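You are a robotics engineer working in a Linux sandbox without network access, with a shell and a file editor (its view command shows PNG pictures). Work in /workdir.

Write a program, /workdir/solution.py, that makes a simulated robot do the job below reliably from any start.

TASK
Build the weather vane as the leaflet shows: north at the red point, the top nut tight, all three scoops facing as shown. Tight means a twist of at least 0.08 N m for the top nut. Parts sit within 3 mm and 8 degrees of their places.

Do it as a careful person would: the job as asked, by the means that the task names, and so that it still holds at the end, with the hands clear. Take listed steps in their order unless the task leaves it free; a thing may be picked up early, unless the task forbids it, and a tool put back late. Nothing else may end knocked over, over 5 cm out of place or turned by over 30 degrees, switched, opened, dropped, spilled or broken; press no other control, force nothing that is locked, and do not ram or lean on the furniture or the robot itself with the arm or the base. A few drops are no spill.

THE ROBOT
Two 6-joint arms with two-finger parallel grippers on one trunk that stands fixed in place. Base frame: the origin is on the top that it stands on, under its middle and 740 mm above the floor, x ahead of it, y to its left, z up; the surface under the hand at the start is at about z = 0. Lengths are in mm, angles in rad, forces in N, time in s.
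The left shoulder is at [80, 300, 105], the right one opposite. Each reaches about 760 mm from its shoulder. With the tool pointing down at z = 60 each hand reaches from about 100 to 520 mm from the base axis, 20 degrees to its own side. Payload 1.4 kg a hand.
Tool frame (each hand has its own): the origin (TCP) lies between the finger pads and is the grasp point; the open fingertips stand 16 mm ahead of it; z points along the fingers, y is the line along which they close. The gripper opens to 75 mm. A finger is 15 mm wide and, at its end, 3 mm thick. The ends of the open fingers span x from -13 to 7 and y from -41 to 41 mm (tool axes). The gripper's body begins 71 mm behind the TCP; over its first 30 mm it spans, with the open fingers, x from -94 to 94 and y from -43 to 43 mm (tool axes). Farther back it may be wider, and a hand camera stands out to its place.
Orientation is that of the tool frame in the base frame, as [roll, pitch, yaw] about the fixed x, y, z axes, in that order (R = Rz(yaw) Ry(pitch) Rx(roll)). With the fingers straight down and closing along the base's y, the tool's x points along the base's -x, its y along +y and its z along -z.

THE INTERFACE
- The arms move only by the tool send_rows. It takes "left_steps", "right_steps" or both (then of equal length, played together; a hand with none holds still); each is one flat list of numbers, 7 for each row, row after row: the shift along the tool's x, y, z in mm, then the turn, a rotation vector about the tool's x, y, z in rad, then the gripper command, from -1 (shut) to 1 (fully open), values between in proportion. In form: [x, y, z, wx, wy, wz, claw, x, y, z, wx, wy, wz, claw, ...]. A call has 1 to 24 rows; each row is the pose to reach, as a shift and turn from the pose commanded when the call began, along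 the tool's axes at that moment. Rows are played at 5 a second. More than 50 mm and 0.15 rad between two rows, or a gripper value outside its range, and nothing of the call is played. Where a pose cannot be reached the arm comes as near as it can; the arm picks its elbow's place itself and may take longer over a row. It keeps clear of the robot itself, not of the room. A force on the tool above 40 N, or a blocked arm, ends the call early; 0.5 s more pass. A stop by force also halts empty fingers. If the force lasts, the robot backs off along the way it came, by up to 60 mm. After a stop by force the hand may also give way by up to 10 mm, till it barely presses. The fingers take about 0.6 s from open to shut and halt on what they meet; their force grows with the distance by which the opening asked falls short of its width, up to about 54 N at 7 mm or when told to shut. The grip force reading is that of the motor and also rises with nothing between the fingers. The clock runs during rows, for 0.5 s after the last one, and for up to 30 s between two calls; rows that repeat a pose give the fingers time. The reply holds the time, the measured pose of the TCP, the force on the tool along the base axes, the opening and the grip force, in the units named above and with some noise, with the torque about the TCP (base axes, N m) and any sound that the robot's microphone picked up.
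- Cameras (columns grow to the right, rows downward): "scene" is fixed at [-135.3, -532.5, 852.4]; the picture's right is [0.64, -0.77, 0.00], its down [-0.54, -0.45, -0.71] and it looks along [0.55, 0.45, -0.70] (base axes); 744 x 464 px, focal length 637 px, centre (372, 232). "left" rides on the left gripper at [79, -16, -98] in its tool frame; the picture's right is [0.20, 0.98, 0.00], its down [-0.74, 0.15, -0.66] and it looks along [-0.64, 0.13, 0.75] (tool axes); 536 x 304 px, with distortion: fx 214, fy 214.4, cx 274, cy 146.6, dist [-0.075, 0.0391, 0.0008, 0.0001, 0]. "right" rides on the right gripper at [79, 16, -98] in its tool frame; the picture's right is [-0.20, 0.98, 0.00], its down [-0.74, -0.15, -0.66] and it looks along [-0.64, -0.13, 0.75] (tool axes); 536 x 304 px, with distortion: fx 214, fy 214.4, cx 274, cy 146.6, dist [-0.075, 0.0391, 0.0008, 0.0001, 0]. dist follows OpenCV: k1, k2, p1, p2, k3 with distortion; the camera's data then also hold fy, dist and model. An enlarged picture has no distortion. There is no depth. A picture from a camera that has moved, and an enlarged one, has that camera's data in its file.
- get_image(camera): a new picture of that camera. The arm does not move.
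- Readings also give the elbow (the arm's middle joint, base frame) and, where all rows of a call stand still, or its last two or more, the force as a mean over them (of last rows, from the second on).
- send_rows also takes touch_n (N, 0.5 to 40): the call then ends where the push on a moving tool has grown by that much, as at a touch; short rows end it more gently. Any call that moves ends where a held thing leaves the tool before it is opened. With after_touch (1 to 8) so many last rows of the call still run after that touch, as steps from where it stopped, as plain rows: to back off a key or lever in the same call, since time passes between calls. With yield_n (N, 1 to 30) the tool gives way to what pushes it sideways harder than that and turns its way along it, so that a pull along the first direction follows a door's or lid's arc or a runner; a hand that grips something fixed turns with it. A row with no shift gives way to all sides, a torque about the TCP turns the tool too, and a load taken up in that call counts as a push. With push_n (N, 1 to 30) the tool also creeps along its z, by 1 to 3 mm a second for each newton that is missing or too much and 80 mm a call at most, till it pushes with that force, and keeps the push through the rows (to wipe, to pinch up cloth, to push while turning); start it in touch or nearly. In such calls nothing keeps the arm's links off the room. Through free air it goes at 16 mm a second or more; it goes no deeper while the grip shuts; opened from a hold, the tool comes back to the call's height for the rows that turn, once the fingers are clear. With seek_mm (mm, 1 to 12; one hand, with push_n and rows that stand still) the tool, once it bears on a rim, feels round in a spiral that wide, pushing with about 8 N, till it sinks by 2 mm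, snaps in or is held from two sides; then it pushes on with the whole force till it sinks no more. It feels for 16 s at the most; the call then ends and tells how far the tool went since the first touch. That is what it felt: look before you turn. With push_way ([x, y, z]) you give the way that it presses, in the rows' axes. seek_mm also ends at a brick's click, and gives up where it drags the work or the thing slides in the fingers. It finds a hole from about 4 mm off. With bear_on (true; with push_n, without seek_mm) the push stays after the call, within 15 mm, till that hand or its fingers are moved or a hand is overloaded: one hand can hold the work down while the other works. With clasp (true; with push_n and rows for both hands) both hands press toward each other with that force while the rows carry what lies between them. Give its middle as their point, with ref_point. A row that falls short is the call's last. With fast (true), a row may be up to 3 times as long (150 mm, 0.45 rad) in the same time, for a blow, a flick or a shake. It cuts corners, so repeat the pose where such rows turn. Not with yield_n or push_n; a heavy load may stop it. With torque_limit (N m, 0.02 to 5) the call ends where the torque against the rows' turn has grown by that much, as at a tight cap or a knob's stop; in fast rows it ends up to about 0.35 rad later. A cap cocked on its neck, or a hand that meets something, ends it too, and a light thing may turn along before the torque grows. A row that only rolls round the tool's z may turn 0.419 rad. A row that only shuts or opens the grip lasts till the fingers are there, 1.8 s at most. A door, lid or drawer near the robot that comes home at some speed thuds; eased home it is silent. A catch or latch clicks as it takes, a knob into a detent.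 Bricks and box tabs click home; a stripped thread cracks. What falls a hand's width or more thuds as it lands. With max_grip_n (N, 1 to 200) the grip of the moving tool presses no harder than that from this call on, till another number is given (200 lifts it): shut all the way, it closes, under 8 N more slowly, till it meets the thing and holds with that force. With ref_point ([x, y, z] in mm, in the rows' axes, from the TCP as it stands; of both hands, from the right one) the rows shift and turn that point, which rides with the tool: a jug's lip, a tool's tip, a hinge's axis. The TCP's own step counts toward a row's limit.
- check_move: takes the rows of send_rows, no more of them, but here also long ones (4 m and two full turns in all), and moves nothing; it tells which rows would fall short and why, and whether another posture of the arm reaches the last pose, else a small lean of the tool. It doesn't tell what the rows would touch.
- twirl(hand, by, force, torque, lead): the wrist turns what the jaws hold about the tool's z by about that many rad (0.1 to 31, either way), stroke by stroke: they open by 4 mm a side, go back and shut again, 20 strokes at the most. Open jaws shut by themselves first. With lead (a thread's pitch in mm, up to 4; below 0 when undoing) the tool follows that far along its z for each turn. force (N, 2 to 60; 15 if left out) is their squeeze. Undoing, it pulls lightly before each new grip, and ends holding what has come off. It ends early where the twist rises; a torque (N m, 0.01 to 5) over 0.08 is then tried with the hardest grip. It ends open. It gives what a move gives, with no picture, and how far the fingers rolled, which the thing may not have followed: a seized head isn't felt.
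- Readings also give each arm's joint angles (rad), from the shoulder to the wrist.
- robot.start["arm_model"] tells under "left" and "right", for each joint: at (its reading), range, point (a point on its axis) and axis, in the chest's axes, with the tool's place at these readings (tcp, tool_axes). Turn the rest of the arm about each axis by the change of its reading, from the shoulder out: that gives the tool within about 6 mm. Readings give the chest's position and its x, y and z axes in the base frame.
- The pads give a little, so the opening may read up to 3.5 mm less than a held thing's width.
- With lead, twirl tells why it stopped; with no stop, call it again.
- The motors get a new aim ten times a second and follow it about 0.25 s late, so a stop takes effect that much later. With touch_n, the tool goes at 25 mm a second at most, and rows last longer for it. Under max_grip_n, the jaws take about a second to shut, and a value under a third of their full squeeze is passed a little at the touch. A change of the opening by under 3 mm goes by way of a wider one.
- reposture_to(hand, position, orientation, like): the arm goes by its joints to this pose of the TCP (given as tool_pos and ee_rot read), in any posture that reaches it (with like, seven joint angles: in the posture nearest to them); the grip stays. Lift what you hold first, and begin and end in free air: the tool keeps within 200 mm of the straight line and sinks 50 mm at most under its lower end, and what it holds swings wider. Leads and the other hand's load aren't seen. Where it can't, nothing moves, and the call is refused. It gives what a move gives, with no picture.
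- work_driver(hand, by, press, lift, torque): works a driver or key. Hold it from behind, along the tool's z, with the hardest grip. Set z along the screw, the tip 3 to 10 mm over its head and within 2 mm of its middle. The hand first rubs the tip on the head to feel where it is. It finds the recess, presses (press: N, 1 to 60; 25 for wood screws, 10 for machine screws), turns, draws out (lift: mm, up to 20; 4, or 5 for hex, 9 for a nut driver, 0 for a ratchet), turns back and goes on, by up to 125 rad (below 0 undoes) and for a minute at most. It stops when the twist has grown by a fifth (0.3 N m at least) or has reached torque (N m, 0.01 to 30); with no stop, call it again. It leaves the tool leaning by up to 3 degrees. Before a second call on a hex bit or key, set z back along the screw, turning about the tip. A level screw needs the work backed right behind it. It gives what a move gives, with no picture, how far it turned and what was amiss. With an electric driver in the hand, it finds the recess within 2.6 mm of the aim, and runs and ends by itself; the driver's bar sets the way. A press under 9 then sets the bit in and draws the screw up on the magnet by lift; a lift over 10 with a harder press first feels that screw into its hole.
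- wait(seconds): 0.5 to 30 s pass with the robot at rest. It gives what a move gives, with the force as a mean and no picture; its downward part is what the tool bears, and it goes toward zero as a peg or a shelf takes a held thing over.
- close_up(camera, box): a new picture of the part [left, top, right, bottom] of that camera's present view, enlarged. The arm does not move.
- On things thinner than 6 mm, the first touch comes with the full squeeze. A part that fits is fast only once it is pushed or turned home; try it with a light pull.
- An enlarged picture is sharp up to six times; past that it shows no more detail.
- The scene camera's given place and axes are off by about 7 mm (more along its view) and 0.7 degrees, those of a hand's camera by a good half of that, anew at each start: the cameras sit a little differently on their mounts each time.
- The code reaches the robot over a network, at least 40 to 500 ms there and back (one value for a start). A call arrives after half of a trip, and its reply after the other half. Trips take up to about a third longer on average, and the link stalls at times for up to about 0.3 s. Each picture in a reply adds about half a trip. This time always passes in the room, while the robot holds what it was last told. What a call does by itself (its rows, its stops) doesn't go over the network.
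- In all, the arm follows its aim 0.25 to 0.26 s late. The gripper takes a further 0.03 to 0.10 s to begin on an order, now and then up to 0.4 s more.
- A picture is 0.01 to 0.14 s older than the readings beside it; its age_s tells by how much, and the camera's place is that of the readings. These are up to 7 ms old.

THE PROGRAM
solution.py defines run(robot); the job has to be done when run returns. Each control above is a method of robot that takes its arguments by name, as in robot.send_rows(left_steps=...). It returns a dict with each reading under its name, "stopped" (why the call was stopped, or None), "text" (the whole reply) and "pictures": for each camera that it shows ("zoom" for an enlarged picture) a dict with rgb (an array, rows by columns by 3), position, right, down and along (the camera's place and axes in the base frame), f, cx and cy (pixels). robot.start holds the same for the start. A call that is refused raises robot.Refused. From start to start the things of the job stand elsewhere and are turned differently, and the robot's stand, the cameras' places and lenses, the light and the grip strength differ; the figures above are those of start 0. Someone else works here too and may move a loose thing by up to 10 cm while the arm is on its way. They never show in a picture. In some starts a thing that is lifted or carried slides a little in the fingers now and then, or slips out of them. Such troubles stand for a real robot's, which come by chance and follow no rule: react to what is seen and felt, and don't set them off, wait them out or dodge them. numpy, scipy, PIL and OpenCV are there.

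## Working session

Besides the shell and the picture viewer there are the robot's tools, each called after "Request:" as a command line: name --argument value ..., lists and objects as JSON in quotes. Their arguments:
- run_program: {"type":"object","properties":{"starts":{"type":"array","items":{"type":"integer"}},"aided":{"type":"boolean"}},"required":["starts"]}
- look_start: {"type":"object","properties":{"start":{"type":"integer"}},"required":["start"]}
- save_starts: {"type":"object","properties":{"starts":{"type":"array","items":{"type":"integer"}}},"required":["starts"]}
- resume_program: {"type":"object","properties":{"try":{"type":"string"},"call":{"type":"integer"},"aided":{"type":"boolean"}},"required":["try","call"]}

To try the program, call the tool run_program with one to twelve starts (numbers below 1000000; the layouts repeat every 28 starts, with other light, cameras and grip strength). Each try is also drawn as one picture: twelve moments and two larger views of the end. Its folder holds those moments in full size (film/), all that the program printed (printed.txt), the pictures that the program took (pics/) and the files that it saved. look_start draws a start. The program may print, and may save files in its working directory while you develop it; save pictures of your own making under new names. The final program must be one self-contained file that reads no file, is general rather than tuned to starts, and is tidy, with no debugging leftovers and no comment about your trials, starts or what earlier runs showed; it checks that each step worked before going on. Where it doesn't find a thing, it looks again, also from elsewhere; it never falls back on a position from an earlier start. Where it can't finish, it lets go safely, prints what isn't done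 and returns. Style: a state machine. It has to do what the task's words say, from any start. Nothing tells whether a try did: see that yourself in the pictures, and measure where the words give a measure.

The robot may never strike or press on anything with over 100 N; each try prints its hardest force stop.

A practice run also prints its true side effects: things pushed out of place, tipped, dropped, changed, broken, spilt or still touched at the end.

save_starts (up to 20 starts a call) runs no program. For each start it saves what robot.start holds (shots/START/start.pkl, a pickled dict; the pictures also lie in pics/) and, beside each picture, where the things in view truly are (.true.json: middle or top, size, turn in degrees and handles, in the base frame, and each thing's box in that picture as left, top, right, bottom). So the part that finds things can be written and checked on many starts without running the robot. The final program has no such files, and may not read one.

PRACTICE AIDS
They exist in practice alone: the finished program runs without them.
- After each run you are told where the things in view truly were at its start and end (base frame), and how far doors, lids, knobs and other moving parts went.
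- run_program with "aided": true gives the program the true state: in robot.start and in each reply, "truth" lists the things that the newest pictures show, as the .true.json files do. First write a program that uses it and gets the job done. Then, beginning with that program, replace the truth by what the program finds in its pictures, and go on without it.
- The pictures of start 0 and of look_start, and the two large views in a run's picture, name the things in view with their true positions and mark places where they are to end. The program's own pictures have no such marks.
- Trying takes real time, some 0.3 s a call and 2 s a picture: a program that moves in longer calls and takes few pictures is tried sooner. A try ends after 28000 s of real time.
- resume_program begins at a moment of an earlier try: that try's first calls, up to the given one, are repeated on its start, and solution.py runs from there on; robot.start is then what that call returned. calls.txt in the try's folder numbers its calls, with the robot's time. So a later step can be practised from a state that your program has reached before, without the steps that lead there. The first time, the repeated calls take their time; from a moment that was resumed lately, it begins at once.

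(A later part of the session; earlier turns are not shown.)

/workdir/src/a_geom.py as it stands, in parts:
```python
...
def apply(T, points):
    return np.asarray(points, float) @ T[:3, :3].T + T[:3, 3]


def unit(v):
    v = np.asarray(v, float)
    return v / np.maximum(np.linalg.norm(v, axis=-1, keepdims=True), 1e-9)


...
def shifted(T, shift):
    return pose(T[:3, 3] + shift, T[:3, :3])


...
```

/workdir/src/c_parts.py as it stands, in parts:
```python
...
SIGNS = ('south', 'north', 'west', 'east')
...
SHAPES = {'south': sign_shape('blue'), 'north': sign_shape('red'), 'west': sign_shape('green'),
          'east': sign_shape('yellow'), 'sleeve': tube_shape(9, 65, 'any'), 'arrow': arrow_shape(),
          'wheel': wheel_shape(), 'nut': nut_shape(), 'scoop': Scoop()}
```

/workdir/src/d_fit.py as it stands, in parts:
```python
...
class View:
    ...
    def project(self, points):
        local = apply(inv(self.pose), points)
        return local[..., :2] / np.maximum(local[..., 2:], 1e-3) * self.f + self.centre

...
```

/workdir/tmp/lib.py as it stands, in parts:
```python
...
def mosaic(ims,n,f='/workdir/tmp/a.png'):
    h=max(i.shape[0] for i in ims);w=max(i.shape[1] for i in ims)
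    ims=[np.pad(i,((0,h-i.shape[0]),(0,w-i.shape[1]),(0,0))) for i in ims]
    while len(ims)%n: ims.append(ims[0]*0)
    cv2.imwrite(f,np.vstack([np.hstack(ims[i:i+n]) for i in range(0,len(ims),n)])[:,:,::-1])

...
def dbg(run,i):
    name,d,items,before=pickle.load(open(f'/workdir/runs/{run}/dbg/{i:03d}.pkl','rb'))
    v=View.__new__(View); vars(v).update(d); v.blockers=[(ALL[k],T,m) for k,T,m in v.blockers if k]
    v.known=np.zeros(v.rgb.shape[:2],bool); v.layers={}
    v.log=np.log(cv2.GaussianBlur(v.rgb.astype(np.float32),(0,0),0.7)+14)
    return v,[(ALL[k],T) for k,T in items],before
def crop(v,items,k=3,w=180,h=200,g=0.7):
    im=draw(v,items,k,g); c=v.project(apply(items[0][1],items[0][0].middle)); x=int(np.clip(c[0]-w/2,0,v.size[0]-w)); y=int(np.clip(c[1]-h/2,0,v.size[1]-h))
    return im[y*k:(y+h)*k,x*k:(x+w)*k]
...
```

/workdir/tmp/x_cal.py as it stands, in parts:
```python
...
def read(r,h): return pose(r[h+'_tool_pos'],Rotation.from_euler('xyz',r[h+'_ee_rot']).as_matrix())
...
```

```bash
cd /workdir; cat src/j_grip.py src/k_work.py; cat tmp/dev.py tmp/watchdog.py
```

```text
# ---------------------------------------------------------------- choosing a grip

BACK_OFF = 48.0


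@functools.cache
def grip_table(kind):
    """Tool poses in a part's frame that grip it, with the part's width between the pads and a cost."""
    rows = []

    def add(turn, point, width, cost, depths):
        for depth, extra in depths:
            rows.append((pose(point, turn) @ pose((3, 0, -depth)), width, cost + extra))

    def lean_turn(heading, lean):
        return leaning((0, 0, 0), heading * DEG, lean * DEG)[:3, :3]

    if kind in SIGNS:
        for heading, lean in itertools.product((90, 270), range(-90, 91, 10)):
            add(lean_turn(heading, lean), (0, 0, 33), 5, abs(lean - 10) / 90, ((6, 0), (11, 0.3)))
        for heading, lean in itertools.product((0, 180), range(-100, 101, 10)):
            add(lean_turn(heading, lean), (0, 0, 31), 34, 1.2 + abs(lean) / 200, ((7, 0), (11, 0.2), (13, 0.5)))
    elif kind == 'scoop':
        for spin, lean in itertools.product(range(-75, 76, 15), range(-180, 180, 15)):
            for flip in (0, 180):
                turn = rot(X * spin * DEG) @ lean_turn(180, lean) @ rot(Z * flip * DEG)
                cost = abs(spin) / 70 + 0.3 * bool(flip) + abs(lean - 55) / 200
                add(turn, (-1.5, 0, 0), 40, cost, ((6, 0), (10, 0.4)))
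    else:
        width, heights, ideal = {'sleeve': (18, ((55, 0), (44, 0.4)), 45), 'arrow': (19, ((33, 0), (27, 0.3)), 35),
                                 'wheel': (24, ((13, 0), (15.5, 0.3), (18, 0.9)), 30), 'nut': (26, ((11, 0),), 35)}[kind]
        for heading, lean, (height, cost) in itertools.product(range(0, 360, 15), range(-20, 121, 10), heights):
            add(lean_turn(heading, lean), (0, 0, height), width, cost + abs(lean - ideal) / 80, ((6, 0), (10.5, 0.3)))
    poses, widths, costs = (np.array(column) for column in zip(*rows))
    good = np.ones(len(poses), bool)
    for width in np.unique(widths):
        for spare, back in ((3, 0), (14, 0), (14, 12), (14, 25)):
            balls, some = hand_balls(0, width + spare), good & (widths == width)
            centres = (balls[:, :3] - back * Z) @ poses[some, :3, :3].transpose(0, 2, 1) + poses[some, None, :3, 3]
            good[some] = (SHAPES[kind].gap(centres, balls[:, 3] + 1) - balls[:, 3]).min(1) > 0.8
    return poses[good], widths[good], costs[good]


def raised_by(T, heights):
    """Poses (..., 4, 4) moved up by each of the heights, which make a new last axis."""
    return T[..., None, :, :] + np.array([pose(Z * height) - np.eye(4) for height in heights])


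def backed_by(T, distances):
    return T[..., None, :, :] @ np.array([pose(-Z * distance) for distance in distances])


def strain(q):
    """The cost of a row of postures (..., n, 6): none where all joints are well inside their ranges."""
    spare = comfort(q).min(-1)
    return np.where(spare > 0, 1.5 * np.maximum(1 - spare / 0.22, 0) ** 2 + 0.1 * np.abs(q[..., 0, 4]), np.inf)


def squeeze(gap, least):
    """The cost of passing an obstacle at this distance."""
    return np.where(gap > least, 1.5 * np.maximum(1 - (gap - least) / 8, 0) ** 2, np.inf)


class Goal:
    """Poses that are equally good for a part, and how far above them its way down begins."""

    def __init__(self, poses, rise, costs=0.0):
        self.poses, self.rise = np.array(poses), rise
        self.costs = np.zeros(len(self.poses)) + costs


class Plan:
    def __init__(self, arm, grip, width, spare, goal, cost):
        self.arm, self.grip, self.width, self.spare, self.goal, self.cost = arm, grip, width, spare, goal, cost


class Planner:
    """Finds grips by which a part can be taken from where it is and be set where it is to go."""

    def __init__(self, room, thing):
        self.room, self.thing = room, thing
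        self.grips, self.widths, self.costs = grip_table(thing.kind)
        self.obstacles = room.obstacles(but=[thing])

    def taking(self, arm, tools):
        return arm.joints(np.concatenate([backed_by(tools, (0, 12, 28, BACK_OFF)), raised_by(tools, (20,))], -3))

    def setting(self, arm, tools, rise):
        heights = np.linspace(0, rise, int(rise / 30) + 2)
        return arm.joints(np.concatenate([backed_by(tools, (0, 15, 35)), raised_by(tools, heights[1:])], -3))

    def room_to_take(self, arm, q, width):
        """The cost of the room round the open fingers, and how much wider than the part they open."""
        best = np.inf, 0
        for spare, extra in ((24, 0), (14, 0.3), (8, 0.9)):
            gap = self.room.clearance(arm, q, hand_balls(arm.side, width + spare), self.obstacles, 10)
            best = min(best, (extra + float(squeeze(gap.min(), 1.0)), spare))
            if best[0] <= extra + 0.3:
                break
        return best

    def room_to_set(self, arm, q, width):
        gap = self.room.clearance(arm, q, hand_balls(arm.side, width + 9), self.obstacles, 10)
        return float(squeeze(gap.min(), 1.0))

    def plan(self, start, goal, arms, extra=0.0, effort=500):
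        """The cheapest plan from a start pose to a goal, or None; extra is a cost for each arm and grip."""
        pairs, postures = [], {}
        for a, arm in enumerate(arms):
            take = self.taking(arm, start @ self.grips)
            costs = self.costs + strain(take) + (np.zeros((len(arms), len(self.grips))) + extra)[a]
            some = np.nonzero(np.isfinite(costs))[0]
            tools = goal.poses[None] @ self.grips[some, None]
            ends = arm.joints(raised_by(tools, (0, goal.rise)))
            total = costs[some, None] + goal.costs + strain(ends) + 0.15 * np.abs(ends[..., 0, 5])
            pairs += [(total[i, k], a, some[i], k) for i, k in zip(*np.nonzero(np.isfinite(total)))]
            postures[a] = take
        best, taken, checks = None, {}, 0
        for cost, a, i, k in sorted(pairs):
            if checks > effort or (best and best.cost <= cost + 0.1):
                break
            if (a, i) not in taken:
                taken[a, i], checks = self.room_to_take(arms[a], postures[a][i], self.widths[i]), checks + 1
            cost += taken[a, i][0]
            if cost < (best.cost - 0.1 if best else np.inf):
                q, checks = self.setting(arms[a], goal.poses[k] @ self.grips[i], goal.rise), checks + 1
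                cost += self.room_to_set(arms[a], q, self.widths[i]) if comfort(q).min() > 0 else np.inf
                if cost < (best.cost if best else np.inf):
                    best = Plan(arms[a], self.grips[i], self.widths[i], taken[a, i][1], goal.poses[k], cost)
        return best


# ---------------------------------------------------------------- taking and setting down

SIGN_TURNS = {'north': 0, 'west': 1, 'south': 2, 'east': 3}
SIGN_SEAT = DISC_TOP
STACK = {'sleeve': DISC_TOP, 'arrow': DISC_TOP + 65, 'wheel': DISC_TOP + 110, 'nut': SHOULDER}


def goal_of(room, kind):
    base = room.base.pose
    if kind in SIGNS:
        seat = base @ upright((0, 0, 0), SIGN_TURNS[kind] * np.pi / 2) @ pose((SOCKET_RING, 0, SIGN_SEAT))
        return Goal([seat, seat @ upright((0, 0, 0), np.pi)], 24)
    return Goal([base @ upright((0, 0, STACK[kind]), yaw * DEG) for yaw in range(0, 360, 10)], MAST_TOP - STACK[kind] + 12)


def look_at(room, arm, thing, spread=((2.5, 2.5, 1.2), 2 * DEG)):
    """Where a thing is by one close look at where it is thought to be."""
    view = room.screen(arm.look(thing.corners), [thing])
    starts = [thing.pose] + [start.pose for start in slide(thing.shape, [thing.pose], view, 10, 1, 0.7)]
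    found = best_fit(thing.shape, starts, [view], stiffness(*spread))
    show('look ' + thing.kind, view, [(thing.shape, found.pose)], found, thing.pose)
    return found


def grip_prior(arm, shift=2.0, turn=3 * DEG):
    """Information on a held part's pose: the pads fix it in three ways and leave three open."""
    loose = arm.held.kind == 'scoop'
    R = np.kron(np.eye(2), arm.tool[:3, :3])
    return R @ stiffness([shift, 1.0, shift], [turn if loose else 0.7 * DEG, turn, turn if loose else 0.7 * DEG]) @ R.T


def look_in_hand(room, arm):
    thing = arm.held
    thing.pose = arm.tool @ arm.grip
    view = room.screen(arm.look(thing.corners), [thing])
    thing.pose = arm.tool @ arm.grip
    found = best_fit(thing.shape, [thing.pose], [view], grip_prior(arm))
    show('hand ' + thing.kind, view, [(thing.shape, found.pose)], found, thing.pose)
    arm.grip = inv(arm.tool) @ found.pose
    return found


def take(room, thing, plan, force):
    arm = plan.arm
    arm.opening = plan.width + plan.spare
    q = arm.joints(backed_by(thing.pose @ plan.grip, (0, BACK_OFF)))
    room.make_way(arm, q, arm.load())
    room.travel(arm, q[1], rest=1)
    thing.pose = look_at(room, arm, thing).pose
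    tool = thing.pose @ plan.grip
    arm.glide(backed_by(tool, [25])[0], 20)
    arm.glide(tool, 8, 1)
    arm.settle(tool, 1.2)
    arm.set_jaws(0, 2, max_grip_n=force)
    report(arm, 'shut')
    slip = difference(inv(tool) @ arm.tool, np.eye(4)) * [1, 0, 1, 0, 1, 0]
    arm.held, arm.grip = thing, inv(plan.grip @ nudged(np.eye(4), slip))
    arm.glide(shifted(arm.tool, 20 * thing.pose[:3, 2] if thing.kind in SIGNS else 20 * Z), 5)
    report(arm, 'lifted')
    look_in_hand(room, arm)


def side_view(room, arm, postures, points):
    """Sends the second arm to where it sees the points across the first one's line of sight."""
    helper = room.other(arm)
    middle = points.mean(0)
    own = azimuth((arm.tool_at(postures[0]) @ arm.camera())[:3, 3] - middle)
    eyes, bearing, elevation, distance = room.around(middle, (150, 330), (5 * DEG, 50 * DEG))
    costs = 1.5 * np.cos(bearing - own) ** 2 + distance / 400 + np.abs(elevation - 20 * DEG)
    return room.visit(helper, points, eyes, costs, arm.body(postures, hand_balls(arm.side, arm.reading('grip_width') + 4)), 18)


def measure(room, arm, arms, target, points):
    """Where the held part is against the target, by pictures that show both."""
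    thing, views = arm.held, [a.look(points) for a in arms]
    thing.pose = arm.tool @ arm.grip
    for view in views:
        room.screen(view, [target])
        found = fit(target.shape, target.pose, [view], stiffness(1.0, 0.15 * DEG), (3, 2, 1.2, 0.8))
        show('anchor', view, [(target.shape, found.pose)], found, target.pose)
        if found.score > 0.3:
            view.pose = target.pose @ inv(found.pose) @ view.pose
        room.screen(view, [thing])
    sight = unit(thing.centre - views[-1].eye)
    starts = [shifted(thing.pose, depth * sight) for depth in (0, -3.5, 3.5, -7, 7)]
    found = best_fit(thing.shape, starts, views, grip_prior(arm), reaches=(3, 2, 1.2, 0.8))
    for view in views:
        show('held', view, [(thing.shape, found.pose)], found, thing.pose)
    arm.grip = inv(arm.tool) @ found.pose
    return found


def bear(arm, stages, rest=1):
    """Leads the held part through stages of (pose, force at its origin, rows)."""
    rows, (before, push, _) = [], stages[0]
    for T, force, count in stages[1:]:
        step = difference(T, before)
        for share in np.arange(1, count + 1) / count:
            P = nudged(before, step * share)
            rows.append(arm.pressing(P @ inv(arm.grip), P[:3, 3], push + share * (force - push)))
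        before, push = T, force
    return arm.play(rows, rest)

# ---- development helpers
import pickle, time, os
def note(*a):
    with open('log.txt', 'a') as f: print(*a, file=f)
np.set_printoptions(precision=2, suppress=True, linewidth=170)
_shown = [0]
def show(name, view, items, found=None, before=None):
    im = (255 * (view.rgb / 255.) ** 0.7).astype(np.uint8).copy()
    for sh, T in items:
        t = Trace(sh, T, view, None, 400)
        if t.count:
            for p in t.pixels: cv2.circle(im, tuple(np.round(p * 16).astype(int)), 10, (0, 255, 0), -1, cv2.LINE_AA, 4)
    _shown[0] += 1
    text = '%03d %s' % (_shown[0], name) + (' %.2f' % found.score if found else '')
    cv2.putText(im, text, (4, 14), 0, 0.5, (255, 0, 255), 1)
    os.makedirs('dbg', exist_ok=True)
    cv2.imwrite('dbg/%03d.jpg' % _shown[0], im[:, :, ::-1])
    keep = dict(vars(view)); keep.pop('log'); keep.pop('layers'); keep.pop('known'); keep['blockers'] = [(_kind(s), T, m) for s, T, m in view.blockers]
    pickle.dump((name, keep, [(_kind(s), T) for s, T in items], before), open('dbg/%03d.pkl' % _shown[0], 'wb'))
    note(text, difference(found.pose, before) * [1, 1, 1, 57.3, 57.3, 57.3] if before is not None else '')
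def _kind(s):
    return next((k for k, v in {**SHAPES, 'base': BASE, 'racks': RACKS}.items() if v is s), None)
LOG = []
def report(arm, what, ref=None):
    LOG.append((what, arm.side, arm.aim, arm.read_pose(), {k: v for k, v in arm.link.readings.items() if k.startswith(arm.name)}, arm.grip)); pickle.dump(LOG, open('log.pkl', 'wb'))
    r = arm.link.readings; d = difference(arm.read_pose(), arm.aim) * [1, 1, 1, 57.3, 57.3, 57.3]
    extra = [l for l in r['text'].split('\n') if not l.startswith(('left', 'right', 'clock', 'chest', 'truth'))]
    note('  [%d t%.0f] %s lag' % (CALLS[0], r['clock'], what), d, 'F', np.array(r.get(arm.name + '_mean force', arm.reading('contact_force'))), 'w', arm.reading('grip_width'), arm.reading('gripper_force'),
          '' if ref is None else difference(arm.tool @ arm.grip, ref) * [1, 1, 1, 57.3, 57.3, 57.3], r['stopped'] or '', ' '.join(extra)[:300])
CALLS = [0]; SPENT = {}
class Counting:
    def __init__(self, robot): self._r = robot; self.start = robot.start; self.Refused = robot.Refused
    def __getattr__(self, name):
        def call(**k):
            t = time.time(); out = getattr(self._r, name)(**k); CALLS[0] += 1
            s = SPENT.setdefault(name, [0, 0]); s[0] += 1; s[1] += round(time.time() - t, 2)
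            return out
        return call
def save(room, name, **more):
    state = dict(calls=CALLS[0], base=room.base.pose, things=[(t.kind, t.pose) for t in room.things], more=more,
                 arms=[dict(aim=a.aim, opening=a.opening, mount=a.mount, lens=a.lens, errors=a.errors, sightings=a.sightings, fingers=a.fingers, grip=a.grip, held=room.things.index(a.held) if a.held else None) for a in room.arms])
    pickle.dump(state, open(name + '.pkl', 'wb')); note('SAVED', name, 'after call', CALLS[0], 'cpu %.0f' % time.process_time(), SPENT)
def load(robot, path):
    state = pickle.load(open(path, 'rb')); link = Link(robot); arms = []
    things = [Thing(k, SHAPES[k], T) for k, T in state['things']]
    for name, d in zip(('left', 'right'), state['arms']):
        a = Arm.__new__(Arm); vars(a).update(d, link=link, name=name, side=1 if name == 'left' else -1)
        a.held = None if d['held'] is None else things[d['held']]; arms.append(a)
    room = Room(arms); room.set_base(state['base']); room.things = things; CALLS[0] = state['calls']
    return room, state['more']
def from_truth(room, truth):
    b = [t for t in truth if 'base' in t['name']][0]['centre']; W = room.base.pose @ inv(upright((b[0], b[1], 11)))
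    for t in truth:
        kind = [k for k in SHAPES if k in t['name']]
        if kind and kind[0] != 'scoop':
            sh = SHAPES[kind[0]]; yaw = t['yaw'] * DEG + (np.pi / 2 if kind[0] in SIGNS else 0)
            T = upright(t['centre'], yaw) @ pose((0, 0, -t['size'][2] / 2))
            room.things.append(Thing(kind[0], sh, W @ T))
def all_truth(n):
    import json
    tr = {}
    for c in ('scene', 'left', 'right'):
        for t in json.load(open(f'/workdir/shots/{n % 28}/pics/000_{c}.true.json'))['things']: tr[(t['name'], tuple(t['centre']))] = t
    return list(tr.values())
def start_number():
    return int(os.path.basename(os.getcwd()).split('start')[1].split('_')[0])


# ---- development only: wall-clock watchdog
def _guard(seconds):
    import os, sys, threading, time, ctypes, traceback
    ident = threading.get_ident()
    def watch():
        threading.Event().wait(seconds)
        print('WATCHDOG'); traceback.print_stack(sys._current_frames()[ident], file=sys.stdout); sys.stdout.flush()
        ctypes.pythonapi.PyThreadState_SetAsyncExc(ctypes.c_ulong(ident), ctypes.py_object(KeyboardInterrupt))
        threading.Event().wait(30)
        os._exit(3)
    threading.Thread(target=watch, daemon=True).start()
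_inner_run = run
def run(robot):
    _guard(LIMIT)
    return _inner_run(robot)
```

```bash
cd /workdir; cat tmp/x2.py; echo ------; cat tmp/x4.py; echo -----; cat tmp/x5.py; echo -----; cat tmp/x7.py; echo ----; cat tmp/x8.py; echo ----; cat tmp/lib.py tmp/mock.py tmp/mt.py tmp/mo.py
```

```text
def run(robot):
    robot = Counting(robot); room, more = load(robot, '/workdir/runs/009_start0/above_south.pkl'); seat = more['seat']
    arm = room.arms[0]; arms = room.arms[::-1]; points = apply(seat, box(20, 40, (0, 62)))
    report(arm, 'start', seat)
    out = unit((seat[:3, 3] - room.base.pose[:3, 3]) * [1, 1, 0]); side = np.cross(Z, out); side *= np.sign(side @ arm.tool[:3, 0])
    tilt = np.cross(Z, out) * 7 * DEG + np.cross(Z, side) * 5 * DEG
    mouth = shifted(seat, 12 * Z)
    def part(share, shift): return shifted(turned_about(mouth, mouth[:3, 3], tilt * share), shift)
    def row(share, shift, force):
        P = part(share, shift); return arm.pressing(P @ inv(arm.grip), P[:3, 3], force)
    def ramp(a, b, n):
        arm.play([row(*[x + (y - x) * (k + 1) / n for x, y in zip(a, b)]) for k in range(n)], 2)
    off = -1.6 * out - 2.2 * side; O = np.zeros(3)
    A = (0, 3 * Z, O); B = (1, off + 4 * Z, O); C = (1, off + 0.3 * Z, -2.5 * Z); D = (1, -0.5 * Z, -2.5 * Z + 1.2 * out + 1.2 * side)
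    E = (0.5, -2.5 * Z, -3 * Z + 0.8 * out + 0.8 * side); F = (0, -5 * Z, -3 * Z + 0.3 * out + 0.3 * side); G = (0, -12 * Z, -3 * Z); H = (0, -12 * Z, -8 * Z); I = (0, -12 * Z, -15 * Z)
    for name, a, b, n in (('tilt', A, B, 5), ('touch', B, C, 5), ('sweep', C, D, 8), ('half', D, E, 5), ('straight', E, F, 5), ('down', F, G, 6), ('push8', G, H, 4), ('push15', H, I, 4)):
        ramp(a, b, n); report(arm, name, seat)
        if name in ('touch', 'sweep', 'straight', 'push15'):
            v = arms[0].look(apply(seat, box(16, 30, (5, 25))), 4); show(name, v, [])
            v = arms[1].look(apply(seat, box(16, 30, (5, 25))), 4); show(name, v, [])
    J = (0, -12 * Z, O); ramp(I, J, 4); report(arm, 'relax', seat)
    K = (0, -12 * Z, 3 * Z); ramp(J, K, 4); report(arm, 'pull', seat)
    ramp(K, G, 4); report(arm, 'back', seat)
    ramp(G, J, 4); report(arm, 'relax', seat)
    thing = arm.held
    arm.set_jaws(14, 1); arm.held = None; thing.pose = seat; report(arm, 'open')
    arm.play([shifted(arm.aim, 20 * Z), shifted(arm.aim, 40 * Z)], 4); report(arm, 'up')
    for a in arms:
        found = look_at(room, a, thing)
------

def truth_of(reply, *names):
    return [(t['name'], t['centre'], t['yaw']) for t in reply.get('truth', []) if any(n in t['name'] for n in names)]

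def thread_on(room, kind, force=20):
    O = np.zeros(3)
    thing = [t for t in room.things if t.kind == kind][0]
    goal = goal_of(room, kind)
    if kind == 'wheel':
        arm = room.arms[1]; room.park(room.other(arm)); eyes, _, elevation, distance = room.around(thing.centre, (220, 300), (40 * DEG, 80 * DEG))
        room.visit(arm, thing.corners[::6] + 30 * Z, eyes, distance / 400); T = thing.pose
        view = room.screen(arm.look(thing.corners, 30), [thing])
        st = slide(thing.shape, [T @ upright(O, k * 6 * DEG) for k in range(20)], view, 30, 3)
        found = max((fit(thing.shape, s.pose, [view], stiffness(4, 5 * DEG)) for s in st), key=lambda f: f.score)
        show('wheel', view, [(thing.shape, found.pose)], found, thing.pose); thing.pose = found.pose
    plan = Planner(room, thing).plan(thing.pose, goal, room.arms); arm = plan.arm
    print(kind, arm.name, 'cost', plan.cost, 'lean', angle_between(plan.grip[:3, 2], -Z) / DEG)
    take(room, thing, plan, force)
    seat = plan.goal; top = MAST_TOP - STACK[kind]
    q = arm.joints(raised_by(seat @ inv(arm.grip), (top + 10, top / 2, 0)))
    room.make_way(arm, q, arm.load()); room.travel(arm, q[0])
    points = apply(seat, box(16, 16, (top - 15, top + 25)))
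    arms = [room.other(arm), arm] if side_view(room, arm, q, points) else [arm]
    points = apply(seat, box(24, 24, (top - 50, top + 40)))
    measure(room, arm, arms, room.base, points)
    at = lambda h: shifted(seat, h * Z)
    arm.glide(at(top + 3) @ inv(arm.grip), 4, 2); report(arm, 'above', at(top))
    measure(room, arm, arms, room.base, points)
    last = [(at(top + 3), O, 0)]
    def go(name, *stages):
        bear(arm, [last[0], *stages], 2); last[0] = stages[-1]; report(arm, name, at(0))
        return (arm.tool @ arm.grip)[2, 3] - at(top)[2, 3]
    if kind == 'wheel':
        go('tip', (at(top - 2), O, 5), (at(top - 4), -0.8 * Z, 3))
        go('thread', (at(top - 12), -0.5 * Z, 5), (at(top - 14), -1 * Z, 4))
        go('slide', (at(2), -0.5 * Z, 8))
        go('seat', (at(0), -2 * Z, 4)); go('relax', (at(0), O, 3))
        arm.set_jaws(plan.width + 9, 1); arm.held = None; thing.pose = seat
        arm.glide(backed_by(arm.tool, [35])[0])
        for a in arms: found = look_at(room, a, thing)
        thing.pose = found.pose
    else:
        for h in (top - 1, top - 3, top - 6):
            go('down', (at(h), -1.5 * Z, 4))
            show('nut', arms[0].look(apply(seat, box(30, 30, (-5, 35))), 4), [])
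    return arm, arms, thing, seat

def run(robot):
    robot = Counting(robot); n = start_number(); room, more = load(robot, '/workdir/runs/012_start%d/done_arrow.pkl' % n)
    thread_on(room, 'wheel'); save(room, 'done_wheel')
    arm, arms, thing, seat = thread_on(room, 'nut', 15)
    save(room, 'nut_on', seat=seat, arm=arm.side)
    print(truth_of(robot._r.get_image(camera=arms[0].name), 'nut', 'wheel'))
-----

def truth_of(reply, *names):
    return [(t['centre'], t['yaw'], t['tilt']) for t in reply.get('truth', []) if any(n in t['name'] for n in names)]

def turn_range(room, arm, thing, T, grip):
    yaws = np.arange(0, 720, 5) * DEG
    q = arm.joints(np.array([T @ upright((0, 0, 0), -y) @ grip for y in yaws]))
    ok = comfort(q) > 0.03
    ok[ok] = room.clearance(arm, q[ok], hand_balls(arm.side, 40), room.obstacles(but=[thing]), 10) > 2
    best, run = (0, 0), 0
    for i, o in enumerate(ok):
        run = run + 1 if o and (run == 0 or np.abs(q[i] - q[i - 1]).max() < 0.3) else 0
        best = max(best, (run, -i))
    return -yaws[-best[1] - best[0] + 1], (best[0] - 1) * 5 * DEG, q[-best[1] - best[0] + 1:-best[1] + 1]

def run(robot):
    robot = Counting(robot); room, more = load(robot, '/workdir/runs/013_start0/done_wheel.pkl')
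    O = np.zeros(3); kind = 'nut'
    thing = [t for t in room.things if t.kind == kind][0]
    goal = goal_of(room, kind)
    for a in room.arms:
        for lean in range(10, 70, 10):
            print(a.name, lean, turn_range(room, a, thing, goal.poses[0], leaning((0, 0, 11), 0, lean * DEG) @ pose((3, 0, -6)))[1] / DEG)
    P = Planner(room, thing); leans = np.arccos(-P.grips[:, 2, 2]) / DEG
    plan = P.plan(thing.pose, goal, room.arms, np.abs(leans - 40) / 10); arm = plan.arm
    first, span, qs = turn_range(room, arm, thing, plan.goal, plan.grip)
    print(kind, arm.name, 'cost', plan.cost, 'lean', angle_between(plan.grip[:3, 2], -Z) / DEG, span / DEG)
    take(room, thing, plan, 12)
    seat = plan.goal @ upright(O, first - 15 * DEG); top = MAST_TOP - STACK[kind]; span -= 15 * DEG
    q = arm.joints(raised_by(seat @ inv(arm.grip), (top + 10, top / 2, 0)))
    room.make_way(arm, np.vstack([q, qs]), arm.load()); room.travel(arm, q[0])
    points = apply(seat, box(16, 16, (top - 15, top + 25)))
    arms = [room.other(arm), arm] if side_view(room, arm, np.vstack([q, qs[::3]]), points) else [arm]
    points = apply(seat, box(24, 24, (top - 50, top + 40)))
    measure(room, arm, arms, room.base, points)
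    at = lambda h, yaw=0: shifted(seat @ upright(O, -yaw), h * Z)
    arm.glide(at(top + 3) @ inv(arm.grip), 4, 2); report(arm, 'above', at(top))
    measure(room, arm, arms, room.base, points)
    last = [(at(top + 3), O, 0)]
    def go(name, *stages):
        bear(arm, [last[0], *stages], 2); last[0] = stages[-1]; report(arm, name, stages[-1][0] @ pose((0, 0, at(0)[2, 3] - stages[-1][0][2, 3])))
        print('   torque', arm.reading('wrist_torque'), truth_of(robot._r.get_image(camera=arms[0].name), 'nut', 'wheel')); CALLS[0] += 1
        show(name, arms[0].look(apply(seat, box(30, 30, (-5, 35))), 4), [])
        return (arm.tool @ arm.grip)[2, 3] - at(0)[2, 3]
    go('down', (at(top - 2), -1.0 * Z, 5))
    h = go('down', (at(top - 3), -2.5 * Z, 4))
    save(room, 'nut_on', seat=seat, arm=arm.side, span=span, h=h)
    for k in range(4):
        last[0] = (at(h), -2.5 * Z, 0)
        h = go('turn', (at(h - 0.3, span), -2.5 * Z, int(span / 0.13) + 1))
        last[0] = (at(h, span), -2.5 * Z, 0)
        go('relax', (at(h, span), O, 2))
        arm.opening = 38; last[0] = (at(h, span), O, 0)
        go('back', (at(h, span), O, 2), (at(h), O, int(span / 0.13) + 1))
        arm.set_jaws(0, 2, max_grip_n=12); report(arm, 'shut', at(0))
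    save(room, 'nut_turned', seat=seat, arm=arm.side, span=span, h=h)
-----

def truth_of(reply, *names):
    return [(t['centre'], t['yaw'], t['tilt']) for t in reply.get('truth', []) if any(n in t['name'] for n in names)]

def turn_range(room, arm, thing, T, grip):
    yaws = np.arange(0, 720, 5) * DEG
    q = arm.joints(np.array([T @ upright((0, 0, 0), -y) @ grip for y in yaws]))
    ok = comfort(q) > 0.03
    ok[ok] = room.clearance(arm, q[ok], hand_balls(arm.side, 40), room.obstacles(but=[thing]), 10) > 2
    best, run = (0, 0), 0
    for i, o in enumerate(ok):
        run = run + 1 if o and (run == 0 or np.abs(q[i] - q[i - 1]).max() < 0.3) else 0
        best = max(best, (run, -i))
    return -yaws[-best[1] - best[0] + 1], (best[0] - 1) * 5 * DEG, q[-best[1] - best[0] + 1:-best[1] + 1]


def run(robot):
    robot = Counting(robot); room, more = load(robot, '/workdir/runs/016_start0/done_nut.pkl')
    more = pickle.load(open('/workdir/runs/015_start0/nut_turned.pkl', 'rb'))['more']
    O = np.zeros(3); seat, span = more['seat'], more['span']; arm, helper = room.arms
    at = lambda h, yaw=0: shifted(seat @ upright(O, -yaw), h * Z)
    h = 0.0; arm.opening = 38
    arm.glide(at(h) @ inv(arm.grip), 8, 2)
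    for force in (12, 20, 30, 42, 200):
        arm.set_jaws(0, 2, max_grip_n=force)
        print('grip', force, arm.reading('gripper_force'), arm.reading('grip_width'))
        old = 0
        for yaw in (15, 30, 50, 70, 60, 45):
            bear(arm, [(at(h, old * DEG), O, 0), (at(h, yaw * DEG), O, 5)], 3); old = yaw
            lag = difference(arm.read_pose(), arm.aim)
            tr = truth_of(robot._r.get_image(camera='right'), 'nut', 'wheel'); CALLS[0] += 1
            print('  ', yaw, 'lag %.2f' % (lag[5] / DEG), arm.reading('wrist_torque')[2], tr[-1], tr[0][1], arm.link.readings.get('sound', ''), [l for l in arm.link.readings['text'].split('\n') if not l.startswith(('left', 'right', 'clock', 'chest'))])
            if yaw == 70: break
        arm.opening = 38
        bear(arm, [(at(h, old * DEG), O, 0), (at(h, old * DEG), O, 2), (at(h), O, 10)], 0)
    arm.glide(backed_by(arm.tool, [35])[0])
----

def run(robot):
    robot = Counting(robot); link = Link(robot); room = Room([Arm(link, 'left'), Arm(link, 'right')])
    find_base(room)
    for arm in room.arms:
        learn_arm(room, arm); room.park(arm)
    save(room, 'cal')
    survey(room, room.things, False)
    if any(t.pose is None for t in room.things): survey(room, room.things, True)
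    save(room, 'surveyed')
    tr = all_truth(start_number()); b = [t for t in tr if 'base' in t['name']][0]['centre']; W = room.base.pose @ inv(upright((b[0], b[1], 11)))
    def err(t):
        if t.pose is None: return 'MISSING'
        c = [x for x in tr if t.kind in x['name']]
        if not c: return '?'
        x = min(c, key=lambda x: norm(apply(W, x['centre']) - t.centre))
        return '%.0f/%.0f' % (norm(apply(W, x['centre']) - t.centre), abs(angle_between(t.pose[:3, 2], Z) / DEG - x['tilt']))
    first = [err(t) for t in room.things]
    for t in room.things:
        if t.pose is not None: inspect(room, t)
    save(room, 'inspected')
    print('RESULT', ' '.join(f'{t.kind}:{a}>{err(t)}' for t, a in zip(room.things, first)), link.readings['clock'])
----
import pickle,glob,sys,json,time
for _f in sorted(glob.glob('/workdir/src/*.py')): exec(compile(open(_f).read(),_f,'exec'))
np.set_printoptions(precision=2,suppress=True,linewidth=170)
def rd(r,h): return pose(r[h+'_tool_pos'],Rotation.from_euler('xyz',r[h+'_ee_rot']).as_matrix())
def draw(view,items,k=1,gamma=0.7):
    im=cv2.resize((255*(view.rgb/255.)**gamma).astype(np.uint8),None,fx=k,fy=k,interpolation=cv2.INTER_CUBIC)
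    for sh,T,*c in items:
        t=Trace(sh,T,view,None,2000)
        if t.count:
            for p in t.pixels: cv2.circle(im,tuple(np.round(((p+.5)*k-.5)*16).astype(int)),10,c[0] if c else (0,255,0),-1,cv2.LINE_AA,4)
    return im
def mosaic(ims,n,f='/workdir/tmp/a.png'):
    h=max(i.shape[0] for i in ims);w=max(i.shape[1] for i in ims)
    ims=[np.pad(i,((0,h-i.shape[0]),(0,w-i.shape[1]),(0,0))) for i in ims]
    while len(ims)%n: ims.append(ims[0]*0)
    cv2.imwrite(f,np.vstack([np.hstack(ims[i:i+n]) for i in range(0,len(ims),n)])[:,:,::-1])

ALL={**SHAPES,'base':BASE,'racks':RACKS}
def dbg(run,i):
    name,d,items,before=pickle.load(open(f'/workdir/runs/{run}/dbg/{i:03d}.pkl','rb'))
    v=View.__new__(View); vars(v).update(d); v.blockers=[(ALL[k],T,m) for k,T,m in v.blockers if k]
    v.known=np.zeros(v.rgb.shape[:2],bool); v.layers={}
    v.log=np.log(cv2.GaussianBlur(v.rgb.astype(np.float32),(0,0),0.7)+14)
    return v,[(ALL[k],T) for k,T in items],before
def crop(v,items,k=3,w=180,h=200,g=0.7):
    im=draw(v,items,k,g); c=v.project(apply(items[0][1],items[0][0].middle)); x=int(np.clip(c[0]-w/2,0,v.size[0]-w)); y=int(np.clip(c[1]-h/2,0,v.size[1]-h))
    return im[y*k:(y+h)*k,x*k:(x+w)*k]
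import re
def logs(run,pat,after=''):
    L=open(f'/workdir/runs/{run}/log.txt').read()
    if after: L=L.split(after)[1]
    return [int(m.group(1)) for m in re.finditer(r'^(\d+) '+pat,L,re.M)]
def fake_room(run,state='cal'):
    B=pickle.load(open(f'/workdir/runs/{run}/{state}.pkl','rb'))['base']; n=int(run.split('start')[1].split('_')[0]); tr=all_truth(n)
    b=[t for t in tr if 'base' in t['name']][0]['centre']; W=B@inv(upright((b[0],b[1],11)))
    class A: held=None
    room=Room([A(),A()]); room.set_base(B)
    return room,[(k,apply(W,t['centre']),t['tilt'],t['yaw']) for t in tr for k in SHAPES if k in t['name']]
import pickle,json,sys,numpy as np
from scipy.spatial.transform import Rotation as Ro
class Mock:
    class Refused(Exception): pass
    def __init__(s,n):
        s.start=pickle.load(open(f'/workdir/shots/{n}/start.pkl','rb')); s.r=dict(s.start,text='',stopped=None); s.n=0; s.rows=0; s.pics=0
        s.M={h:np.linalg.inv(s.T(h))@s.C(s.start['pictures'][h]) for h in('left','right')}
    def T(s,h):
        T=np.eye(4); T[:3,:3]=Ro.from_euler('xyz',s.r[h+'_ee_rot']).as_matrix(); T[:3,3]=s.r[h+'_tool_pos']; return T
    def C(s,p):
        T=np.eye(4); T[:3]=np.c_[p['right'],p['down'],p['along'],p['position']]; return T
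    def send_rows(s,**k):
        s.n+=1
        for h in('left','right'):
            if h+'_steps' in k:
                rows=np.array(k[h+'_steps']).reshape(-1,7); a=np.vstack([np.zeros(7),rows]); s.rows+=len(rows)
                R=Ro.from_rotvec(a[:,3:6]); f=3 if k.get('fast') else 1
                assert len(rows)<=24 and np.linalg.norm(np.diff(a[:,:3],axis=0),axis=1).max()<50*f and (R[1:]*R[:-1].inv()).magnitude().max()<0.15*f and np.isfinite(rows).all()
                R=Ro.from_euler('xyz',s.r[h+'_ee_rot']); s.r=dict(s.r,clock=s.r['clock']+len(rows)/5+0.5)
                s.r[h+'_tool_pos']=list(s.r[h+'_tool_pos']+R.apply(rows[-1,:3])); s.r[h+'_ee_rot']=list((R*Ro.from_rotvec(rows[-1,3:6])).as_euler('xyz'))
                s.r[h+'_grip_width']=37.5*(1+rows[-1,6])
        return s.r
    def pic(s,h):
        s.pics+=1; C=s.T(h)@s.M[h]; p=dict(s.start['pictures'][h]); p.pop('dist')
        return dict(p,right=C[:3,0],down=C[:3,1],along=C[:3,2],position=C[:3,3])
    def close_up(s,camera,box): return dict(pictures=dict(zoom=s.pic(camera)))
    def get_image(s,camera): return dict(truth=[dict(name="nut",centre=0,yaw=0,tilt=0)],pictures={camera:s.pic(camera)})
    def wait(s,seconds): return s.r
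import sys; sys.path[:0]=['/workdir/tmp','/workdir']
import solution as S, numpy as np
from mock import Mock
n=S.start_number(); b=[t for t in S.all_truth(n) if 'base' in t['name']][0]['centre']; B=S.upright((b[0],b[1],11))
S.search_base=lambda v:S.Fit(B,.7,S.stiffness(.3,.002))
S.fit_base=lambda v,g,r:S.Fit(B,.7,S.stiffness(.3,.002))
S.fit=lambda sh,st,*a,anchor=None,**k:S.Fit(st if anchor is None else anchor,.75,S.stiffness(.3,.002))
S.show=lambda *a,**k:None; S.report=lambda *a,**k:None
m=Mock(n)
if len(sys.argv)>1:
    import pickle; from scipy.spatial.transform import Rotation as Ro
    for h,a in zip(('left','right'),pickle.load(open(sys.argv[1],'rb'))['arms']):
        m.r[h+'_tool_pos']=list(a['aim'][:3,3]); m.r[h+'_ee_rot']=list(Ro.from_matrix(a['aim'][:3,:3]).as_euler('xyz')); m.r[h+'_grip_width']=a['opening']
    m.start=m.r
S.run(m); print(m.n,m.rows,m.pics,m.r['clock'])
import sys,glob,cv2,numpy as np
run=sys.argv[1]; n=int(sys.argv[2]); k=float(sys.argv[3])
ids=[]
for a in sys.argv[4:]:
    if '-' in a: x,y=a.split('-'); ids+=range(int(x),int(y)+1)
    else: ids.append(int(a))
ims=[cv2.imread(f'runs/{run}/dbg/{i:03d}.jpg') for i in ids]; ims=[cv2.resize(cv2.resize(i,(536,304)),None,fx=k,fy=k,interpolation=cv2.INTER_AREA if k<1 else cv2.INTER_CUBIC) for i in ims if i is not None]
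while len(ims)%n: ims.append(ims[0]*0)
cv2.imwrite('tmp/a.png',np.vstack([np.hstack(ims[i:i+n]) for i in range(0,len(ims),n)]))
```

View /workdir/start0/pics/000_scene.png

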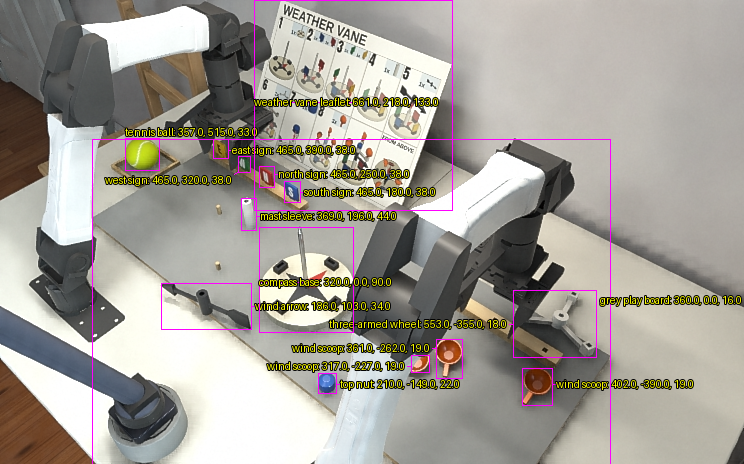

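```bash
cd /workdir; ls runs; ls runs/016_start0; ls tmp/*.png; cat shots/0/pics/000_scene.true.json | head -c 3000
```

```text
003_start3
004_start0
005_start1
006_start12
006_start15
006_start18
006_start27
007_start0
007_start7
008_start0
008_start29
008_start7
009_start0
009_start7
010_start0
011_start0
012_start0
012_start10
012_start13
012_start17
012_start19
012_start2
012_start25
012_start3
012_start5
012_start6
012_start7
012_start8
013_start0
014_start0
015_start0
016_start0
017_start0
018_start56
018_start57
018_start64
018_start68
018_start70
018_start78
018_start81
018_start82
calls.txt
dbg
done_nut.pkl
film
film.png
pics
printed.txt
solution.py
tmp/a.png
tmp/b.png
tmp/m0.png
tmp/m12.png
tmp/m18.png
tmp/m24.png
tmp/m6.png
tmp/p_start12.png
tmp/p_start15.png
tmp/p_start18.png
tmp/p_start27.png
{"time_s": 0.0, "things": [{"name": "north sign", "centre": [465.0, 250.0, 38.0], "size": [34.0, 5.0, 46.0], "yaw": -90.0, "tilt": 0, "foot_top_z": [15.0, 61.0], "box": [259, 166, 274, 187]}, {"name": "east sign", "centre": [465.0, 390.0, 38.0], "size": [34.0, 5.0, 46.0], "yaw": -90.0, "tilt": 0, "foot_top_z": [15.0, 61.0], "box": [213, 139, 228, 158]}, {"name": "south sign", "centre": [465.0, 180.0, 38.0], "size": [34.0, 5.0, 46.0], "yaw": -90.0, "tilt": 0, "foot_top_z": [15.0, 61.0], "box": [284, 181, 300, 202]}, {"name": "west sign", "centre": [465.0, 320.0, 38.0], "size": [34.0, 5.0, 46.0], "yaw": -90.0, "tilt": 0, "foot_top_z": [15.0, 61.0], "box": [238, 156, 250, 172]}, {"name": "mast sleeve", "centre": [369.0, 196.0, 44.0], "size": [18.0, 18.0, 65.0], "yaw": -12.0, "tilt": 0, "foot_top_z": [11.0, 76.0], "box": [241, 198, 256, 230]}, {"name": "wind arrow", "centre": [186.0, 103.0, 34.0], "size": [178.0, 19.0, 45.0], "yaw": 103.0, "tilt": 0, "foot_top_z": [11.0, 56.0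], "box": [161, 283, 251, 329]}, {"name": "three-armed wheel", "centre": [553.0, -355.0, 18.0], "size": [117.0, 135.0, 20.0], "yaw": 7.0, "tilt": 8, "foot_top_z": [-1.0, 38.0], "box": [513, 290, 596, 357]}, {"name": "wind scoop", "centre": [317.0, -227.0, 19.0], "size": [40.0, 20.0, 58.0], "yaw": 78.0, "tilt": 75, "foot_top_z": [1.0, 37.0], "box": [411, 355, 429, 372]}, {"name": "wind scoop", "centre": [361.0, -262.0, 19.0], "size": [40.0, 20.0, 58.0], "yaw": 117.0, "tilt": 75, "foot_top_z": [1.0, 37.0], "box": [436, 339, 462, 378]}, {"name": "wind scoop", "centre": [402.0, -390.0, 19.0], "size": [40.0, 20.0, 58.0], "yaw": 91.0, "tilt": 75, "foot_top_z": [1.0, 37.0], "box": [522, 368, 552, 405]}, {"name": "top nut", "centre": [210.0, -149.0, 22.0], "size": [26.0, 26.0, 22.0], "yaw": -34.0, "tilt": 0, "foot_top_z": [11.0, 33.0], "box": [318, 373, 336, 393]}, {"name": "tennis ball", "centre": [357.0, 515.0, 33.0], "size": [66.0, 66.0, 66.0], "yaw": 96.0, "tilt": 0, "foot_top_z": [0.0, 66.0], "box": [125, 138, 159, 170]}, {"name": "weather vane leaflet", "centre": [661.0, 218.0, 133.0], "size": [420.0, 193.0, 265.0], "yaw": -88.0, "tilt": 0, "foot_top_z": [0.0, 265.0], "box": [254, 0, 452, 210]}, {"name": "grey play board", "centre": [360.0, 0.0, 16.0], "size": [900.0, 350.0, 31.0], "yaw": -90.0, "tilt": 0, "foot_top_z": [0.0, 31.0], "box": [92, 139, 610, 464]}, {"name": "compass base", "centre": [320.0, 0.0, 90.0], "size": [160.0, 160.0, 158.0], "yaw": -90.0, "tilt": 0, "foot_top_z": [11.0, 169.0], "box": [259, 227, 353, 332]}]}
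```

```bash
cd /workdir; cat tmp/leaf.py | head -40; ls runs/004_start0/pics | head -30; ls runs/005_start1/pics | head -30; grep -n "look \(south\|north\|west\|east\)\|lead \(south\|north\|west\|east\)" runs/018_start56/log.txt | head; ls runs/011_start0/dbg | head -30
```

```text
exec(open('/workdir/tmp/lib.py').read())
def rect(v,c,yaw,lean=25*DEG,k=0.9):
    a=(yaw+90)*DEG; R=rot(Z*a)
    o=np.array([c[0],c[1],0])+R@[-90,0,5]
    u=R@[0,-1,0]; w=R@[np.sin(lean),0,np.cos(lean)]
    U,W=np.meshgrid(np.arange(-230,230,1/k),np.arange(300,-20,-1/k))
    P=o+U[...,None]*u+W[...,None]*w
    return v.sample(v.rgb,v.project(P))
ims=[]
for n in range(28):
    s=pickle.load(open(f'shots/{n}/start.pkl','rb'))
    tr=sum([json.load(open(f'shots/{n}/pics/000_{c}.true.json'))['things'] for c in('scene','left','right')],[])
    L=[t for t in tr if 'leaflet' in t['name']]
    if not L: continue
    im=rect(View(s['pictures']['scene']),L[0]['centre'],L[0]['yaw']).copy()
    cv2.putText(im,str(n),(5,20),0,0.7,(255,0,0),2); ims.append(im)
mosaic(ims[:20],4)
ims=[]
for n in (0,6,7,8,13,14,16,17,19,20,22,23,24,26,27,2,9,11):
    s=pickle.load(open(f'shots/{n}/start.pkl','rb'))
    tr=sum([json.load(open(f'shots/{n}/pics/000_{c}.true.json'))['things'] for c in('scene','left','right')],[])
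    L=[t for t in tr if 'leaflet' in t['name']]
    im=rect(View(s['pictures']['scene']),L[0]['centre'],L[0]['yaw'],k=1.8)[300:530,480:800].copy()
    cv2.putText(im,str(n),(5,20),0,0.7,(255,0,0),2); ims.append(im)
P=pickle.load(open('runs/006_start27/parts.pkl','rb'))
print(type(P),len(P)); it=P[8]; print(type(it), it.keys() if hasattr(it,'keys') else [type(x) for x in it])
mosaic(ims,5)
000_left.json
000_left.png
000_right.json
000_right.png
000_scene.json
000_scene.png
051_left.json
051_left.png
052_zoom.json
052_zoom.png
000_left.json
000_left.png
000_right.json
000_right.png
000_scene.json
000_scene.png
003_zoom.json
003_zoom.png
004_right.json
004_right.png
008_zoom.json
008_zoom.png
009_right.json
009_right.png
012_zoom.json
012_zoom.png
013_right.json
013_right.png
017_zoom.json
017_zoom.png
018_right.json
018_right.png
24:012 lead south 0.88 [-12.03  -2.03 -15.11   0.49  -2.11   0.32]
25:013 lead east 0.75 [-12.08 -13.55 -13.59   1.83   2.72 178.65]
26:014 lead west 0.88 [-19.54 -14.72 -13.37  -1.52   1.51  -1.4 ]
33:021 lead north 0.89 [-20.06  -3.9  -15.46  -0.25   0.43  -0.16]
47:034 lead south 0.88 [ -2.05   2.55 -22.96  -0.97  -0.43 179.85]
48:035 lead north 0.85 [  -2.65    6.11  -22.88    0.29    0.   -179.98]
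49:036 lead west 0.87 [  0.21   4.47 -24.83  -0.97  -0.44 179.97]
50:037 lead east 0.74 [ -0.33   5.98 -25.49   0.08  -0.34   0.07]
001.jpg
001.pkl
002.jpg
002.pkl
003.jpg
003.pkl
004.jpg
004.pkl
005.jpg
005.pkl
006.jpg
006.pkl
007.jpg
007.pkl
008.jpg
008.pkl
009.jpg
009.pkl
010.jpg
010.pkl
```

```bash
cd /workdir; cat > tmp/t12.py <<'E'
exec(open('/workdir/tmp/lib.py').read())
ims=[]
for run in sorted(glob.glob('runs/012_start*'))[:6]:
    run=run.split('/')[1]
    for f in sorted(glob.glob(f'runs/{run}/dbg/*.pkl')):
        i=int(f[-7:-4]); 
        try: v,items,b=dbg(run,i)
        except Exception as e: continue
        if not items: continue
        k=[k for k in SIGNS if SHAPES[k] is items[0][0]]
        if not k: continue
        T=items[0][1]; d=unit(v.eye-T[:3,3]); c=d@T[:3,0]
        if abs(c)>0.6 and len(ims)<24:
            im=crop(v,[(SHAPES['nut'],shifted(T,[0,0,20]))],1,200,200).copy() if 0 else None
            p=v.project(apply(T,[0,0,28])); x=int(np.clip(p[0]-80,0,v.size[0]-160)); y=int(np.clip(p[1]-80,0,v.size[1]-160))
            im=(255*(v.rgb[y:y+160,x:x+160]/255.)**.7).astype(np.uint8).copy()
            cv2.putText(im,'%s %s'%(k[0],'back' if d[0]>0 else 'front'),(2,12),0,0.45,(255,0,255),1); ims.append(im)
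mosaic(ims,8); print(len(ims))
E
python3 tmp/t12.py
```

```text
Traceback (most recent call last):
  File "/workdir/tmp/t12.py", line 18, in <module>
    mosaic(ims,8); print(len(ims))
    ~~~~~~^^^^^^^
  File "<string>", line 13, in mosaic
ValueError: max() iterable argument is empty
```

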